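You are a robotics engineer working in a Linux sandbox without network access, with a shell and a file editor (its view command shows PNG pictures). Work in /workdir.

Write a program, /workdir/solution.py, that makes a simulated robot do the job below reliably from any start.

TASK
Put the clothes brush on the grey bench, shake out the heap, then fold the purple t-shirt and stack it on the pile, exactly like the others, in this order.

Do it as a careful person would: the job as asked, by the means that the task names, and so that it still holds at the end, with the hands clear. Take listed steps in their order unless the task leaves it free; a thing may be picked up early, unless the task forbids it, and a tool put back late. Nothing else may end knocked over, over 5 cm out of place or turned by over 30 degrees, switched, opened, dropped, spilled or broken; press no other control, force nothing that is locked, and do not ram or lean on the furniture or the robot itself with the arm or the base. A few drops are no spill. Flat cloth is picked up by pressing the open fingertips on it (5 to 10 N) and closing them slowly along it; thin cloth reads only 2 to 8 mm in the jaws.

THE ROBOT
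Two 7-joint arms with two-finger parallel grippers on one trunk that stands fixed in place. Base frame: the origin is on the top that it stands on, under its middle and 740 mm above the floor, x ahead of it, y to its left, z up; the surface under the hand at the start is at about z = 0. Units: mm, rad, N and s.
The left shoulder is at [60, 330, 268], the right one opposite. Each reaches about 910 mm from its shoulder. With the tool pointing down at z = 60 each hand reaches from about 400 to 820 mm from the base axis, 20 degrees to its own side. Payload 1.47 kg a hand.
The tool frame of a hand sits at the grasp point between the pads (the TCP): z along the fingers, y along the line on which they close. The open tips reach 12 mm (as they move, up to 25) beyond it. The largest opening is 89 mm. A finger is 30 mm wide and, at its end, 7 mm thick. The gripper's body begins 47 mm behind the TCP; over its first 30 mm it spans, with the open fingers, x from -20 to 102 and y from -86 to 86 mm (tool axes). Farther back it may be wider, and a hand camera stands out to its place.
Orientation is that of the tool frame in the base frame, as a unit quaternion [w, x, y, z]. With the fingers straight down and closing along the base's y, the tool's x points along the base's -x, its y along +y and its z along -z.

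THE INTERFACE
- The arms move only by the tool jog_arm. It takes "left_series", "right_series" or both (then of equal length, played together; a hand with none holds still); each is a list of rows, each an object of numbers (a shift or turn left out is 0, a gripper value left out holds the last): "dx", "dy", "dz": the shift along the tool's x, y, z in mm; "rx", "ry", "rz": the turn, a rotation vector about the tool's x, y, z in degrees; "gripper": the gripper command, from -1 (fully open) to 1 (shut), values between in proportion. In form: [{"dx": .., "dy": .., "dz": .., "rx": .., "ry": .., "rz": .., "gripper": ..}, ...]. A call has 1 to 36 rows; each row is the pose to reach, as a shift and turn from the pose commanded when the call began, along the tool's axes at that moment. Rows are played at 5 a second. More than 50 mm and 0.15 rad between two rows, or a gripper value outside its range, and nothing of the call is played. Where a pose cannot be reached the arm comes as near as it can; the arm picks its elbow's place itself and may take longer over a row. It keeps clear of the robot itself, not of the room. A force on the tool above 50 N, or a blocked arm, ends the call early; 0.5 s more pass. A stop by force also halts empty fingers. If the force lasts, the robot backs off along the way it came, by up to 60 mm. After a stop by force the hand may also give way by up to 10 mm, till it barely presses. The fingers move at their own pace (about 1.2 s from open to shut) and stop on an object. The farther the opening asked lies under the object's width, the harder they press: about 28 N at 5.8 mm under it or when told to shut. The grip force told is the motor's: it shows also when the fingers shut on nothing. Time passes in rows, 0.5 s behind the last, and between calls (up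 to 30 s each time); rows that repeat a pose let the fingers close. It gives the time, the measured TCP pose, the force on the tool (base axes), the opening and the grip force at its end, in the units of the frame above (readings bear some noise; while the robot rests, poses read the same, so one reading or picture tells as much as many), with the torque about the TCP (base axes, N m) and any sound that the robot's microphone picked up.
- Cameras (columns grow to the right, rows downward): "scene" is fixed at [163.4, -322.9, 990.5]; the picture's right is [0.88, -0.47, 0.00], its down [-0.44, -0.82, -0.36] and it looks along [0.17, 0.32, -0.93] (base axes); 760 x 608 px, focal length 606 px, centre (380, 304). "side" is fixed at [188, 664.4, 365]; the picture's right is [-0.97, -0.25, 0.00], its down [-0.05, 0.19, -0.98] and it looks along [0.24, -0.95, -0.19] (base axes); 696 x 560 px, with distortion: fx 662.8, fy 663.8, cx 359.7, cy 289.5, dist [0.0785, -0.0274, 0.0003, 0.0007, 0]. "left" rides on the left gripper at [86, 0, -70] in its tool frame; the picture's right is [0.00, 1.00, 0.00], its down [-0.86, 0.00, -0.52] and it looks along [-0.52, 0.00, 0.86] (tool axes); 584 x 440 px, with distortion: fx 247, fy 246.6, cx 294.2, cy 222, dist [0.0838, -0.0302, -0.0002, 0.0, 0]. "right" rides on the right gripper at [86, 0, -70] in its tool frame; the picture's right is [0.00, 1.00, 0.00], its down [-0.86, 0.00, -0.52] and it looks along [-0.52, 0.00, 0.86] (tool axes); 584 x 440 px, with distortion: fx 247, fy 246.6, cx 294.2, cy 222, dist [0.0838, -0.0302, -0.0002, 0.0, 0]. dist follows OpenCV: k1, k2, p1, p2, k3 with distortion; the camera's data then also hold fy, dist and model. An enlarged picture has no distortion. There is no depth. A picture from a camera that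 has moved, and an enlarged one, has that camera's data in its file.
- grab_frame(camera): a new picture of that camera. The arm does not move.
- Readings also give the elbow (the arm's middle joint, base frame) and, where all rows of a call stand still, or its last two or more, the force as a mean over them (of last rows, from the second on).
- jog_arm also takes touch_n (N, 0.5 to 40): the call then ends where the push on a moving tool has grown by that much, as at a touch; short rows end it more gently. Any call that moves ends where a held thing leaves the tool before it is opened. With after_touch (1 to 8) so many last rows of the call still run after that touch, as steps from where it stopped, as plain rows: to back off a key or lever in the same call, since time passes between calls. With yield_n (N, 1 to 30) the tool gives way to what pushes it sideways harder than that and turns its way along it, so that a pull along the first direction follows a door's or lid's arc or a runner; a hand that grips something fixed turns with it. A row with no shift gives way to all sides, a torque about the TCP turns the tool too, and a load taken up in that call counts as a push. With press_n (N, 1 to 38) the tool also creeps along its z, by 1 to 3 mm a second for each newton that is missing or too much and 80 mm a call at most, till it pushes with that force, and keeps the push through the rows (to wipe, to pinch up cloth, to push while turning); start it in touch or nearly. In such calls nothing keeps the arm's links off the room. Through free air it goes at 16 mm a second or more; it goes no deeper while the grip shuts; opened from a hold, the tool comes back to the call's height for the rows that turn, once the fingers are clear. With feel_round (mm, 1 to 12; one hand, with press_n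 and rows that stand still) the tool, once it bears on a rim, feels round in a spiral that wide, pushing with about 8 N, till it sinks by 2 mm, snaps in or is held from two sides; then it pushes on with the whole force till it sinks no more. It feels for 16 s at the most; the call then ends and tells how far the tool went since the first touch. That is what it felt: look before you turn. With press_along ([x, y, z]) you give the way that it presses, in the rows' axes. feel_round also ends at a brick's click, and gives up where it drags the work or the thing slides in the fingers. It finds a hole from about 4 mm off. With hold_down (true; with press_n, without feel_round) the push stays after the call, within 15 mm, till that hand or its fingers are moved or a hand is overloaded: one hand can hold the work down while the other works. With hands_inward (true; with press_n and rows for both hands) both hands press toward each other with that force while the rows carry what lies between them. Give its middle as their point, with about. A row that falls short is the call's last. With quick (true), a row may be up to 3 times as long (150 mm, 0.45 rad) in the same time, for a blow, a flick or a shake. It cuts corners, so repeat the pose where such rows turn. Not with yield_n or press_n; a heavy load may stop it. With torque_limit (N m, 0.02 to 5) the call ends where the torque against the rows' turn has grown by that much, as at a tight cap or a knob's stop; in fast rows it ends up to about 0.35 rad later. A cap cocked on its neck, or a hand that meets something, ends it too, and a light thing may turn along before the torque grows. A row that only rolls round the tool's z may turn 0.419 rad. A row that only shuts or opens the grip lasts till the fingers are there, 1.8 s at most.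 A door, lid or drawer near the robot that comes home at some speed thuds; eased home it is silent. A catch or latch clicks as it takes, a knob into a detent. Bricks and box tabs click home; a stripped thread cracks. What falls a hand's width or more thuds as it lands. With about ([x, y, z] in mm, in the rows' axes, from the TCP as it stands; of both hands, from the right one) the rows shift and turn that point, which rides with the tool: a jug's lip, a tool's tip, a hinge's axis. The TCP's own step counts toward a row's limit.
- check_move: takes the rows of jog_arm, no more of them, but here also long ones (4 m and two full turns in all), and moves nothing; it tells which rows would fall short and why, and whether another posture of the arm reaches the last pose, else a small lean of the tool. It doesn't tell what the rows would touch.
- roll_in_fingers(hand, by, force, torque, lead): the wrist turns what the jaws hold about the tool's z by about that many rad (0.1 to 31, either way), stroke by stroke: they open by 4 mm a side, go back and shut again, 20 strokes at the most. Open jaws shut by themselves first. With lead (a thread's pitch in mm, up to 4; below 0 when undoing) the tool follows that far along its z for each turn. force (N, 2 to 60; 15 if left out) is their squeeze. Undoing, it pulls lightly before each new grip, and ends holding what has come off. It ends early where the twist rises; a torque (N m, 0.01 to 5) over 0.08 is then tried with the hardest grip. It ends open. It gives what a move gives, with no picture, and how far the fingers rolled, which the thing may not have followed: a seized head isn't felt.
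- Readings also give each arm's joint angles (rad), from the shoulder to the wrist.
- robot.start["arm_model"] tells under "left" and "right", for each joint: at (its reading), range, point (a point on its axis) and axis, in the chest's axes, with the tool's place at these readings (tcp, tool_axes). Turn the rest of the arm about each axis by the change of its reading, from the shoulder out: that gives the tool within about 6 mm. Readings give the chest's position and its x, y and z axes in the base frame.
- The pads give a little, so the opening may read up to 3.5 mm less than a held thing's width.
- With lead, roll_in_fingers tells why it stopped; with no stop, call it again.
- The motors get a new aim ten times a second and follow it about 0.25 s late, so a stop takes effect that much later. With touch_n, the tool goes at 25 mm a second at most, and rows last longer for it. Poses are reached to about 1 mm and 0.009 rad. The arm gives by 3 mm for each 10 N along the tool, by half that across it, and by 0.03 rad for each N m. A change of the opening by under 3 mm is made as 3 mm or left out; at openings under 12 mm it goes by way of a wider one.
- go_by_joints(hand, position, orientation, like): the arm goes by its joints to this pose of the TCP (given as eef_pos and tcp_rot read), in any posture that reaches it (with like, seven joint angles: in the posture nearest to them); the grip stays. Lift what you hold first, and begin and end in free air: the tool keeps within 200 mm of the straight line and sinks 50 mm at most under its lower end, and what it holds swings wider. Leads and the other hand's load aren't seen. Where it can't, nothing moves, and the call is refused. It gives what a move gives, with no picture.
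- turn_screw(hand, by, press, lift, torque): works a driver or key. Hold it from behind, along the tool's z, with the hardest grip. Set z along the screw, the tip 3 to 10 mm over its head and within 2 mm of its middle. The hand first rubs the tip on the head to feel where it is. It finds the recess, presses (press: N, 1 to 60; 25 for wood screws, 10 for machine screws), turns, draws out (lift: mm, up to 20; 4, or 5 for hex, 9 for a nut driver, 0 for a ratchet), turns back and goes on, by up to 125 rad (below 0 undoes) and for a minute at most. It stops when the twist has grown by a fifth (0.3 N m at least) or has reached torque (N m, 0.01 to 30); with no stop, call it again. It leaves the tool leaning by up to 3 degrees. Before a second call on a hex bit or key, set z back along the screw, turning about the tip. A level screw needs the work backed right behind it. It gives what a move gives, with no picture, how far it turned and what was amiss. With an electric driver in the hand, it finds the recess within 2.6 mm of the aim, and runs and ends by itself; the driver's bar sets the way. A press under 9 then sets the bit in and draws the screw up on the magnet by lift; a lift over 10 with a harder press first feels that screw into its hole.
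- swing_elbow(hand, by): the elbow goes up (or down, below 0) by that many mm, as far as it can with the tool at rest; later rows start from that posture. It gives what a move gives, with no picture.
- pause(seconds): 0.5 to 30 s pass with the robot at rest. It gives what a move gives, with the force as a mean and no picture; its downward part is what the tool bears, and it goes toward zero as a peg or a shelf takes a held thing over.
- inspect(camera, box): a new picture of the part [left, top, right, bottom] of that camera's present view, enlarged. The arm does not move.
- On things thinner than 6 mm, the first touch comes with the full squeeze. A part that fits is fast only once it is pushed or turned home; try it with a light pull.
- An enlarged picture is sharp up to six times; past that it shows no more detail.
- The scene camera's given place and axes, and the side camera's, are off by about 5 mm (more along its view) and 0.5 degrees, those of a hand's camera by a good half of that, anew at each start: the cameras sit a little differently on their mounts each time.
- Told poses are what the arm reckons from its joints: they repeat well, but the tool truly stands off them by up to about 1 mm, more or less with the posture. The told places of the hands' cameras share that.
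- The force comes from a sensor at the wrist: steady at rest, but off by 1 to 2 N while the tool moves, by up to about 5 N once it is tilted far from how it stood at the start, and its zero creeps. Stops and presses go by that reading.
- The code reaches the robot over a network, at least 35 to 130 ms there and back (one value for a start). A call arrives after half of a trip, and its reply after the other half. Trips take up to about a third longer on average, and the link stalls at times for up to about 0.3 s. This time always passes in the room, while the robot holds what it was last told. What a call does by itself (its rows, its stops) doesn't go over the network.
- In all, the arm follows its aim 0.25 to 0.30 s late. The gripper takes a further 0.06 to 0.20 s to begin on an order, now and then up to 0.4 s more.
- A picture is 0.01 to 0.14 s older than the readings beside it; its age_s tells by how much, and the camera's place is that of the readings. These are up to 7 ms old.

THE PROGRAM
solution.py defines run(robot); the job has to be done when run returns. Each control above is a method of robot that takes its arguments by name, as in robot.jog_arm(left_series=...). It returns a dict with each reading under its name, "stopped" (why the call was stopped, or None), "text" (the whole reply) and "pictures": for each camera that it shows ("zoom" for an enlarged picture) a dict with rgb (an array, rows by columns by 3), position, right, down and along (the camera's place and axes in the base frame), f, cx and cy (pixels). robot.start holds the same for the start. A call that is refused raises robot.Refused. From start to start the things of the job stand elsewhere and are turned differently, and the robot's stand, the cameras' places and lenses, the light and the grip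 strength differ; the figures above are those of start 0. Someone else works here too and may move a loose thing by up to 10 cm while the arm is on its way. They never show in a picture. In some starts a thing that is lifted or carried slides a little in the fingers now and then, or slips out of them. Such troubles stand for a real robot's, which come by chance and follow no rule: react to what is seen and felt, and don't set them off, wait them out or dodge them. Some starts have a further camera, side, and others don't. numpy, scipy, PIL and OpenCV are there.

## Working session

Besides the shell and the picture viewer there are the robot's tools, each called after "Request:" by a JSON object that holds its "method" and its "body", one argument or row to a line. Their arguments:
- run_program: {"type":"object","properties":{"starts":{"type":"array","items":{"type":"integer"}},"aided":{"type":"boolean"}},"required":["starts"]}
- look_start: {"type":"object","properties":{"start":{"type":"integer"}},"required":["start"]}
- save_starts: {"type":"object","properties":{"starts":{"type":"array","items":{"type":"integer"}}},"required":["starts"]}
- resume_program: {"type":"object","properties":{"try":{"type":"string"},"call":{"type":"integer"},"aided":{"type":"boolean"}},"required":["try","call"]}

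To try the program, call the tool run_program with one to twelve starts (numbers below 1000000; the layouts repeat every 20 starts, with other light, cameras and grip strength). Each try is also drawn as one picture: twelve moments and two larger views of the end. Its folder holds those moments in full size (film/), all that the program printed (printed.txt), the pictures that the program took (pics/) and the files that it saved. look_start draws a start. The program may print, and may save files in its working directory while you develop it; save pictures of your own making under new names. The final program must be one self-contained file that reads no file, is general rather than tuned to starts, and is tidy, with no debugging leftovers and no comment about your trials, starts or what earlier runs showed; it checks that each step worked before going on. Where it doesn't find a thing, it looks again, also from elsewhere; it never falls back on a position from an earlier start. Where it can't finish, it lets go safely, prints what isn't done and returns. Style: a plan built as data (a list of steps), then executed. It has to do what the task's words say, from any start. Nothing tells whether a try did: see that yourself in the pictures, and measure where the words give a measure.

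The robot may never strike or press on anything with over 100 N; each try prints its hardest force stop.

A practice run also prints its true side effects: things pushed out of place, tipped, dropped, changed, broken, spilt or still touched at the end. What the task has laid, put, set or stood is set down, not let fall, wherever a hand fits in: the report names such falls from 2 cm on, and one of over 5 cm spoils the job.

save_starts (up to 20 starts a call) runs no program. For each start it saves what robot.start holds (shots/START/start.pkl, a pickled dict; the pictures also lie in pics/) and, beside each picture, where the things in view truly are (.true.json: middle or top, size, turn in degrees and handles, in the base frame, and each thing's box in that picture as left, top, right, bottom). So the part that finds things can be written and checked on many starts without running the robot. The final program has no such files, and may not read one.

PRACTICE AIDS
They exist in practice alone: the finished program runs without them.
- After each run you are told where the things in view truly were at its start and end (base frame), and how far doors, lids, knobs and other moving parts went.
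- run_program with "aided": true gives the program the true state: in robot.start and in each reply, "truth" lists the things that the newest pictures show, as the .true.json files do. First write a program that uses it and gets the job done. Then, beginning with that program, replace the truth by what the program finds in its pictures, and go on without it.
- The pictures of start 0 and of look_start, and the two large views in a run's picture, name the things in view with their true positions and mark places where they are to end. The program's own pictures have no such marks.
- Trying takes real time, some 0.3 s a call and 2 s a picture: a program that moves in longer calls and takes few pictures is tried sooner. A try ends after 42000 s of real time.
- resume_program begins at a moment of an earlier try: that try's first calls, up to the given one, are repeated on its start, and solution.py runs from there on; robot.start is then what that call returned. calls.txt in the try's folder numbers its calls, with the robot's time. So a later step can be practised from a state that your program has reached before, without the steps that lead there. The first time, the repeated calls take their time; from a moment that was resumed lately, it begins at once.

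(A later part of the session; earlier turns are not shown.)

View /tmp/m.png

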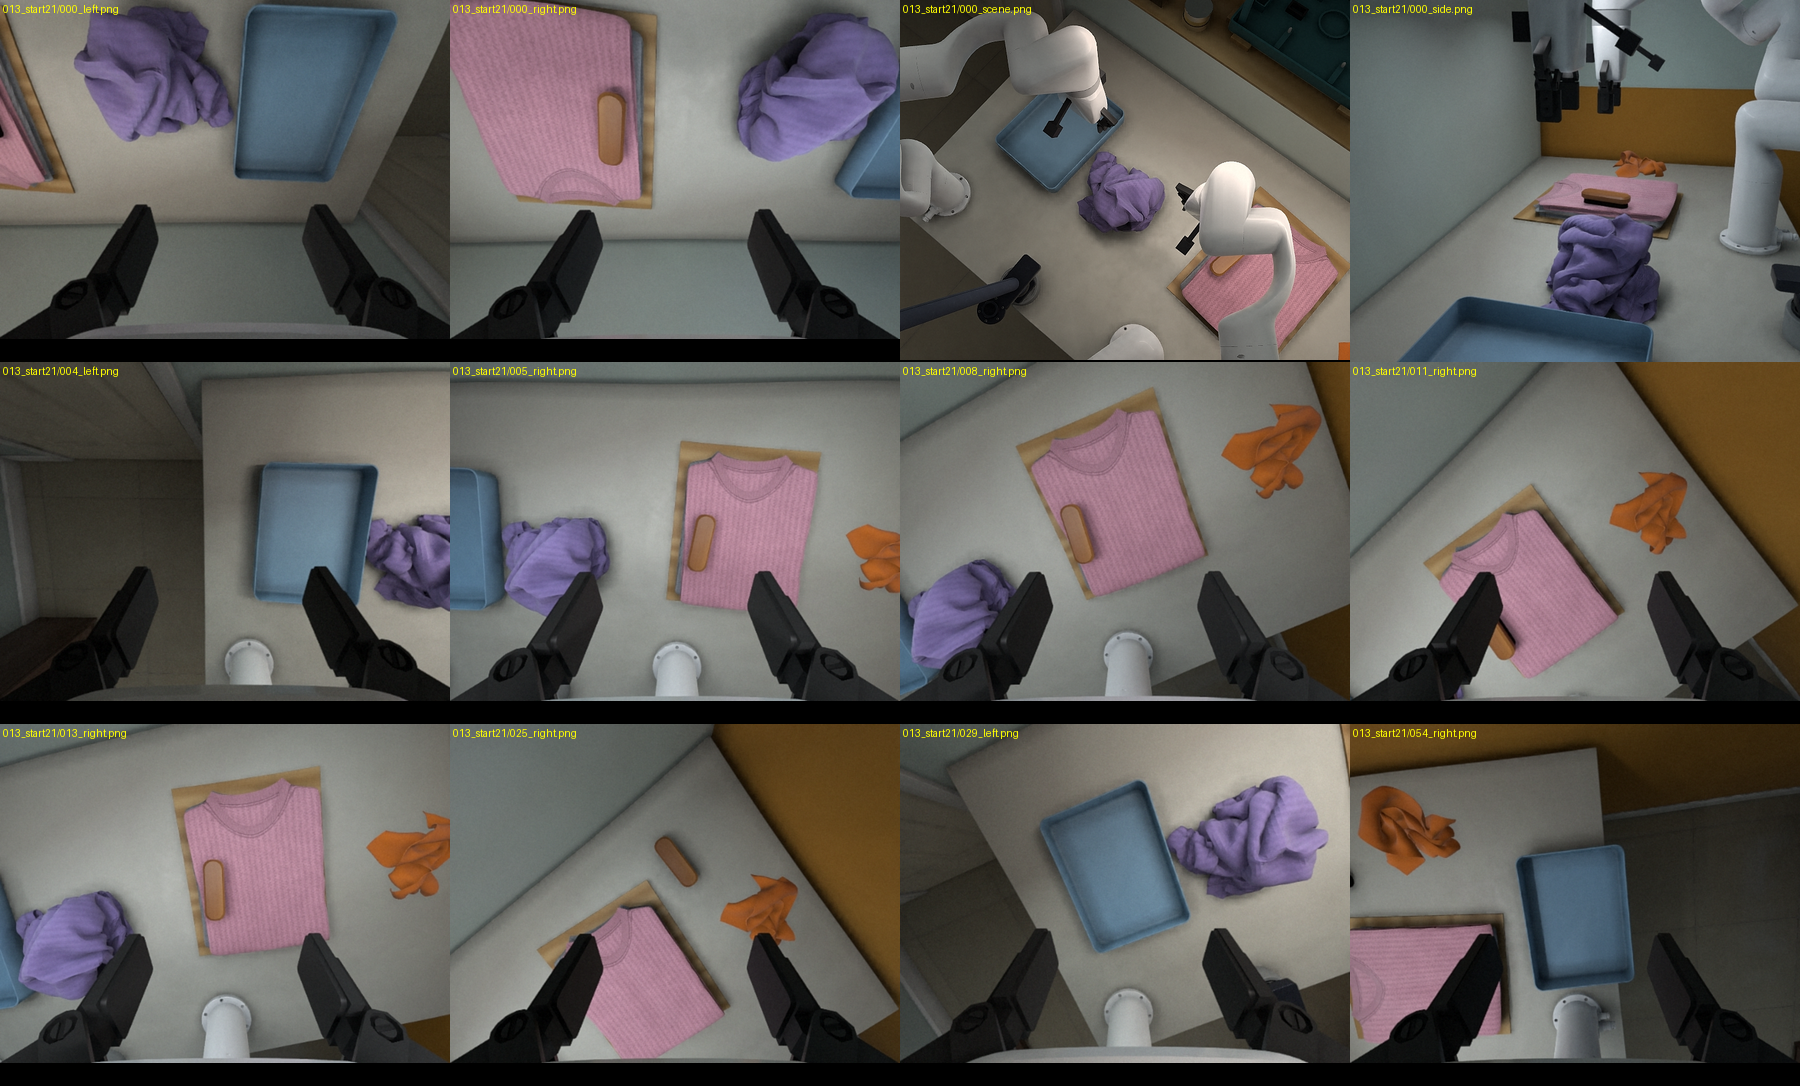

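```bash
cd /workdir && wc -l dev/p*.py dev/dbg.py && cat dev/mk.sh
```

```text
  362 dev/p1.py
  182 dev/p2.py
  239 dev/p3.py
  635 dev/p4.py
  111 dev/dbg.py
 1529 total
#!/bin/bash
cd /workdir/dev; cat "$@" > ../solution.py; python3 -m py_compile ../solution.py
```

```bash
cd /workdir && cat dev/p1.py
```

```text
"""Put the clothes brush on the bench, shake out the purple t-shirt, fold it and stack it on the pile.

All lengths are mm and all angles degrees, in the robot's base frame.
"""
import contextlib
import itertools
import math
import re
from dataclasses import dataclass

import cv2
import numpy as np
from scipy.spatial import cKDTree
from scipy.spatial.transform import Rotation, Slerp


class Trouble(Exception):
    """A step did not work."""


# ---------------------------------------------------------------- plane geometry

def direction(angle):
    return np.array([math.cos(math.radians(angle)), math.sin(math.radians(angle))])


def bearing(vector):
    vector = np.asarray(vector)
    return np.degrees(np.arctan2(vector[..., 1], vector[..., 0]))


def length(vector):
    return np.linalg.norm(vector, axis=-1)


def wrap(angle, about=0.0, period=360.0):
    return about + (angle - about + period / 2) % period - period / 2


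def turned(points, angle):
    c, s = direction(angle)
    return np.asarray(points) @ np.array([[c, s], [-s, c]])


@dataclass
class Box:
    """A rectangle seen from above; size[0] is measured along its angle."""
    middle: np.ndarray
    size: tuple
    angle: float

    def at(self, along, across=0.0):
        return self.middle + turned([along, across], self.angle)

    def local(self, points):
        return turned(np.asarray(points) - self.middle, -self.angle)

    def corners(self):
        return np.array([self.at(a * self.size[0] / 2, b * self.size[1] / 2)
                         for a, b in ((1, 1), (1, -1), (-1, -1), (-1, 1))])

    def distance(self, points):
        """How far points lie outside the rectangle; below zero inside it."""
        beyond = np.abs(self.local(points)) - np.array(self.size) / 2
        return length(np.maximum(beyond, 0)) + np.minimum(beyond.max(axis=-1), 0)


# ---------------------------------------------------------------- the arms and the room
# A pose is [x, y, z, heading, lean, tilt, slant, opening] of the point between the fingertips. The
# heading is the side on which the hand camera stands, so the jaws close across it. The lean tips the
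# fingers away from the shoulder, which lengthens the reach and draws the camera back from the wall.
# The tilt tips them toward the heading. The slant tips them to its left, and so lowers the right one.

HANDS = ("left", "right")
SIDE = {"left": 1, "right": -1}
SHOULDER = {hand: np.array([60.0, 330.0 * SIDE[hand], 268.0]) for hand in HANDS}
FOOT_RADIUS, FOOT_HEIGHT = 72.0, 330.0
TIP = 22.0                      # fingertips beyond the TCP
FINGER = 7.0                    # thick, at its end
FINGER_REACH = ([15, 30, 45, 60, 75, 89], [24.7, 24.6, 23.1, 20.6, 16.9, 12.0])     # opening, tips beyond the TCP
WIDE_OPEN = 89.0
UPRIGHT = {"tilt": 0, "slant": 0}
WRIST_BACK, WRIST_IN, WRIST_REACH = 269.0, 76.0, (185.0, 632.0)
UPPER_ARM, FOREARM, ELBOW_ROOM = 298.0, 351.0, 140.0
ROLL_RANGE = 150.0              # heading to either side of the arm's own direction
HULL = np.array([               # balls around the hand: tool x, y, z from the fingertips, and radius
    [0, 0, -20, 18], [0, 58, -85, 30], [0, -58, -85, 30], [86, 0, -92, 27], [0, 0, -160, 52], [0, 0, -285, 62]])
FINGERS_DOWN = Rotation.from_euler("x", 180, degrees=True)
BENCH_SIZE = (780.0, 1380.0)
SHELF_DEPTH, SHELF_HEIGHT = 315.0, 690.0
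FAST, STEADY, SLOW = 110.0, 48.0, 25.0      # mm a row
JAW_STEP = 11.0                             # mm of opening a row


def outward(hand, position):
    return bearing(np.asarray(position)[..., :2] - SHOULDER[hand][:2])


def orientation(hand, poses):
    out = outward(hand, poses)
    angles = np.stack([out, -poses[..., 4], poses[..., 3] - out], axis=-1)
    return Rotation.from_euler("ZYZ", angles, degrees=True) * FINGERS_DOWN * tipped(poses[..., 5:7])


def tipped(tilt_and_slant):
    return Rotation.from_euler("XY", np.asarray(tilt_and_slant)[..., ::-1], degrees=True)


def heading_along(hand, position, axis):
    """Of the two headings along an axis, the one that rolls the wrist less."""
    return float(wrap(axis, outward(hand, position) + 10, 180))


@dataclass
class Room:
    """The edges of the bench. Walls stand behind it and to its right, and a shelf hangs over it."""
    near: float
    back: float
    right: float
    left: float

    def beyond(self, places):
        """How far places lie off the bench."""
        x, y = places[..., 0], places[..., 1]
        return np.maximum.reduce([self.near - x, x - self.back, self.right - y, y - self.left])

    def leeway(self, hand):
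        """How far an elbow may stray to the side."""
        return min(150, SHOULDER[hand][1] - self.right - 135)

    def margins(self, hand, poses):
        """What is left of the arm's reach and of its distance from the room: as it folds up, and as it stretches out."""
        turns = orientation(hand, poses)
        flange = poses[:, :3] - SHOULDER[hand] - turns.apply([0, 0, WRIST_BACK])
        fingers, out = turns.apply([0, 0, 1]), flange[:, :2] / length(flange[:, :2])[:, None]
        ahead = length(flange[:, :2]) + WRIST_IN * fingers[:, 2]
        up = flange[:, 2] - WRIST_IN * (fingers[:, :2] * out).sum(axis=1)
        stretch = np.hypot(ahead, up)
        bend = np.arccos(np.clip((stretch ** 2 + UPPER_ARM ** 2 - FOREARM ** 2) / (2 * stretch * UPPER_ARM), -1, 1))
        elbow_y = SHOULDER[hand][1] + UPPER_ARM * np.cos(np.arctan2(up, ahead) + bend) * out[:, 1]
        x, y, z = (poses[:, :3, None] + turns.as_matrix() @ HULL[:, :3].T).transpose(1, 0, 2)
        shelf = np.maximum(self.back - SHELF_DEPTH - x, SHELF_HEIGHT - z)
        other_foot = np.sqrt((x - SHOULDER[hand][0]) ** 2 + (y + SHOULDER[hand][1]) ** 2 + np.maximum(z - FOOT_HEIGHT, 0) ** 2)
        clear = np.minimum.reduce([self.back - 8 - x, y - self.right - 8, shelf, other_foot - FOOT_RADIUS]) - HULL[:, 3]
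        return (np.minimum(stretch - WRIST_REACH[0], elbow_y - self.right - ELBOW_ROOM),
                np.minimum(WRIST_REACH[1] - stretch, clear.min(axis=1)))

    def lean(self, hand, poses):
        """For each pose the lean nearest to its own that fits, and the margin there."""
        poses = np.atleast_2d(np.asarray(poses, float))
        changes = np.array(sorted(range(-30, 91, 2), key=abs), float)
        trial = np.repeat(poses, len(changes), axis=0)
        trial[:, 4] = np.clip(trial[:, 4] + np.tile(changes, len(poses)), -20, 90)
        folding, stretching = (margin.reshape(len(poses), -1) for margin in self.margins(hand, trial))
        margin = np.minimum(folding, stretching)
        margin[np.outer(np.where(folding[:, 0] < 0, 1, -1), changes) > 0] = -math.inf
        best = np.arange(len(poses)), np.argmax(np.minimum(margin, 0), axis=1)
        return trial[:, 4].reshape(margin.shape)[best], margin[best]

    def strain(self, hand, place, heading, z=5.0):
        """How awkward it is to set both fingertips down at a place; infinite where they can't be."""
        lean, margin = (value[0] for value in self.lean(hand, [*place, z, heading, 0, 0, 0]))
        roll = wrap(heading - outward(hand, place))
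        slant = abs(lean * math.sin(math.radians(roll)))
        crowded = length(place) < 130 or min(length(place - SHOULDER[other][:2]) for other in HANDS) < 160
        if margin < 0 or crowded or lean > 44 or slant > 9 or abs(roll) > ROLL_RANGE:
            return math.inf
        return abs(lean) + 2 * slant


def round_the_shoulder(hand, poses):
    """A straight run of poses, bent outward where it cuts close to the arm's own shoulder."""
    offsets = poses[:, :2] - SHOULDER[hand][:2]
    radii = length(offsets)
    least = np.minimum(np.linspace(radii[0], radii[-1], len(poses)), 330)
    poses[:, :2] += offsets * np.maximum(least / radii - 1, 0)[:, None]
    return poses


def changed(values, names, change):
    """A copy of a vector with the named entries of a waypoint put in."""
    values = values.copy()
    for name, index in names.items():
        if name in change:
            values[index] = change[name]
    return values


class Arms:
    """Moves the hands through waypoints. A waypoint is a dict of the values that change."""
    POSE = {"place": slice(0, 2), "z": 2, "heading": 3, "lean": 4, "tilt": 5, "slant": 6, "opening": 7}
    BAR = {"place": slice(0, 2), "z": slice(2, 4), "angle": 4, "width": 5, "slant": 6, "opening": 7}

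    def __init__(self, robot):
        self.robot = robot
        self.now = robot.start
        self.room = None
        self.opening = dict.fromkeys(HANDS, WIDE_OPEN)
        self.tilt_and_slant = dict.fromkeys(HANDS, (0.0, 0.0))
        self.holding = set()

    def tcp(self, hand):
        w, x, y, z = self.now[hand + "_tcp_rot"]
        return np.array(self.now[hand + "_eef_pos"], float), Rotation.from_quat([x, y, z, w])

    def gap(self, hand):
        return self.now[hand + "_finger_gap"]

    def pose(self, hand):
        position, turn = self.tcp(hand)
        tip = position + turn.apply([0, 0, TIP])
        turn = turn * tipped(self.tilt_and_slant[hand]).inv()
        fingers, out = turn.apply([0, 0, 1]), outward(hand, tip)
        lean = math.degrees(math.atan2(fingers[:2] @ direction(out), -fingers[2]))
        upright = Rotation.from_euler("YZ", [lean, -out], degrees=True) * turn
        heading = out + bearing(upright.apply([1, 0, 0]))
        return np.array([*tip, heading, lean, *self.tilt_and_slant[hand], self.opening[hand]])

    def bar(self):
        """Both hands as the ends of a bar: middle, both heights, angle from right to left, width, slant, opening."""
        left, right = self.pose("left"), self.pose("right")
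        span = left[:3] - right[:3]
        return np.array([*(left[:2] + right[:2]) / 2, left[2], right[2], wrap(bearing(span), 90), length(span), *left[6:]])

    def unwind(self, hand, position, turn):
        """Go to a pose of the TCP with the elbow up and the wrist in the middle of its range."""
        out = outward(hand, position - turn.apply([0, 0, 150]))
        roll = wrap(bearing(turn.apply([0, 1, 0])) + 90 - out)
        self.now = self.robot.go_by_joints(
            hand=hand, position=position.tolist(), orientation=np.roll(turn.as_quat(), 1).tolist(),
            like=[-SIDE[hand] * math.radians(out), -0.2, 0, 1.9, 0, 1.4, SIDE[hand] * math.radians(roll)])

    def keep_elbow_up(self, hand):
        """The elbow creeps sideways from move to move, and would meet the wall or the other arm in the end."""
        position, turn = self.tcp(hand)
        aside = abs((self.now[hand + "_elbow"] - SHOULDER[hand])[:2] @ direction(outward(hand, position - turn.apply([0, 0, 150])) + 90))
        upright = turn.apply([0, 0, 1])[2] < -0.75
        if aside > (0.7 if hand in self.holding else 0.4) * self.room.leeway(hand) and position[2] > 130 and upright:
            with contextlib.suppress(self.robot.Refused):
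                self.unwind(hand, position, turn)

    def move(self, paths, speed=FAST, **options):
        """Play a list of waypoints for each hand named in paths."""
        here = {hand: self.pose(hand) for hand in paths}
        legs = []
        for step in itertools.zip_longest(*paths.values(), fillvalue={}):
            goal = {hand: changed(here[hand], self.POSE, {"lean": 0, **change}) for hand, change in zip(paths, step)}
            for hand, pose in goal.items():
                pose[3] = wrap(pose[3], outward(hand, pose))
            legs.append(({hand: round_the_shoulder(hand, np.linspace(here[hand], goal[hand], 24)) for hand in paths},
                         min(change.get("speed", speed) for change in step)))
            here = goal
        return self.play(legs, **options)

    def carry(self, path, speed=STEADY, **options):
        """Play waypoints of the bar between the hands; the hands turn with it."""
        first = here = self.bar()
        start = {hand: self.pose(hand) for hand in HANDS}
        legs = []
        for change in path:
            goal = changed(here, self.BAR, change)
            bars = np.linspace(here, goal, 24)
            level = np.sqrt(np.maximum(bars[:, 5] ** 2 - (bars[:, 2] - bars[:, 3]) ** 2, 1))
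            half = np.array([direction(angle) for angle in bars[:, 4]]) * level[:, None] / 2
            leg = {}
            for index, hand in enumerate(HANDS):
                place = bars[:, :2] + SIDE[hand] * half
                out = outward(hand, place)
                heading = np.clip(start[hand][3] + bars[:, 4] - first[4], out - ROLL_RANGE, out + ROLL_RANGE)
                lean = np.linspace(0 if legs else start[hand][4], 0, len(bars))
                leg[hand] = np.column_stack([place, bars[:, 2 + index], heading, lean, np.full(len(bars), start[hand][5]), bars[:, 6:]])
            legs.append((leg, change.get("speed", speed)))
            here = goal
        return self.play(legs, **options)

    def rows(self, legs):
        """Cut legs, each a dense run of poses with a speed, into rows of TCP position, turn and opening."""
        last = {hand: (*self.tcp(hand), self.opening[hand]) for hand in legs[0][0]}
        rows = []
        for leg, speed in legs:
            tracks, cost = {}, 1e-4
            for hand, poses in leg.items():
                poses = poses.copy()
                poses[:, 4] = self.room.lean(hand, poses)[0]
                turns = Rotation.concatenate([last[hand][1], orientation(hand, poses[1:])])
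                positions = np.vstack([last[hand][0], poses[1:, :3] - turns[1:].apply([0, 0, TIP])])
                swing = (turns[:-1].inv() * turns[1:]).magnitude() / (0.3 if speed > STEADY else 0.135)
                cost = np.maximum(cost, np.maximum(length(np.diff(positions, axis=0)) / speed, swing))
                tracks[hand] = positions, turns, last[hand][2], poses[-1, 7]
            spent = np.concatenate([[0], np.cumsum(cost)])
            count = math.ceil(max(spent[-1], *(abs(goal - start) / JAW_STEP - 0.5 for *_, start, goal in tracks.values())))
            for number, mark in enumerate(np.linspace(0, spent[-1], count + 1)[1:], 1):
                for hand, (positions, turns, start, goal) in tracks.items():
                    done = JAW_STEP * (number + 0.5) >= abs(goal - start)
                    last[hand] = (np.array([np.interp(mark, spent, axis) for axis in positions.T]), Slerp(spent, turns)(mark),
                                  goal if done else start + math.copysign(JAW_STEP * (number + 0.2), goal - start))
                rows.append(dict(last))
        return rows

    def send(self, rows, options):
        series = {}
        for hand in rows[0]:
            origin, turn = self.tcp(hand)
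            series[hand + "_series"] = [
                dict(zip(("dx", "dy", "dz", "rx", "ry", "rz", "gripper"),
                         map(float, [*turn.inv().apply(position - origin), *(turn.inv() * goal).as_rotvec(degrees=True),
                                     1 - 2 * opening / WIDE_OPEN])))
                for position, goal, opening in (row[hand] for row in rows)]
        self.now = self.robot.jog_arm(**series, **options)

    def play(self, legs, **options):
        """Run the legs and check the outcome. Returns whether a wanted touch ended them early."""
        rows = self.rows(legs)
        if max(speed for _, speed in legs) > STEADY:
            options["quick"] = True
        for hand, (_, _, opening) in rows[-1].items():
            self.opening[hand], self.tilt_and_slant[hand] = opening, legs[-1][0][hand][-1, 5:7]
            if opening > 0:
                self.holding.discard(hand)
        for _ in range(len(rows) // 35 + 14):
            count = self.one_call(rows)
            self.send(rows[:count], options)
            why = self.now["stopped"]
            if any(self.gap(hand) < 0.8 for hand in self.holding):
                raise Trouble("what was held slipped out of the fingers")
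            if why and "left the tool" not in why:
                if "touch_n" in options:
                    return True
                raise Trouble(f"the arm was stopped: {why}")
            if "press_n" in options:
                return False
            rows = self.left_over(rows, count, bool(why))
            for hand in legs[0][0]:
                self.keep_elbow_up(hand)
            if not rows:
                return False
        raise Trouble("a hand does not get to its place")

    def one_call(self, rows):
        """How many rows to play at once: a wide sweep is broken up, to see to the elbows on the way."""
        sweeps = 0
        for hand in rows[0]:
            positions, turns, _ = zip((*self.tcp(hand), 0), *(row[hand] for row in rows))
            out = outward(hand, positions)
            roll = np.unwrap(bearing(Rotation.concatenate(turns).apply([0, 1, 0])), period=360) - out
            sweeps = np.maximum(sweeps, (np.abs(out - out[0]) + np.abs(roll - roll[0]) / 2) / self.room.leeway(hand))
        return min(36, len(rows) if sweeps.max() < 0.5 else max(2, int(np.argmax(sweeps > 0.33))))

    def left_over(self, rows, count, stopped):
        """The rows still to be played after a call. If one fell short, those after it are shifted by as much."""
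        offsets = np.array([[self.tcp(hand)[0] - row[hand][0] for hand in row] for row in rows[:count]])
        away = length(offsets).max(axis=1)
        short = [int(re.findall(r"\d+", note)[0]) for name, note in self.now.items() if "out of reach" in name]
        if stopped:
            return rows[int(np.argmin(away)):]
        if not short:
            return rows[count - 1:] if len(rows) > count else []
        index = min(short) - 1
        if away[index] > 40:
            raise Trouble("a hand does not get to its place")
        return [{hand: (position + offset, turn, opening) for (hand, (position, turn, opening)), offset in zip(row.items(), offsets[index])}
                for row in rows[index + 1:]]
```

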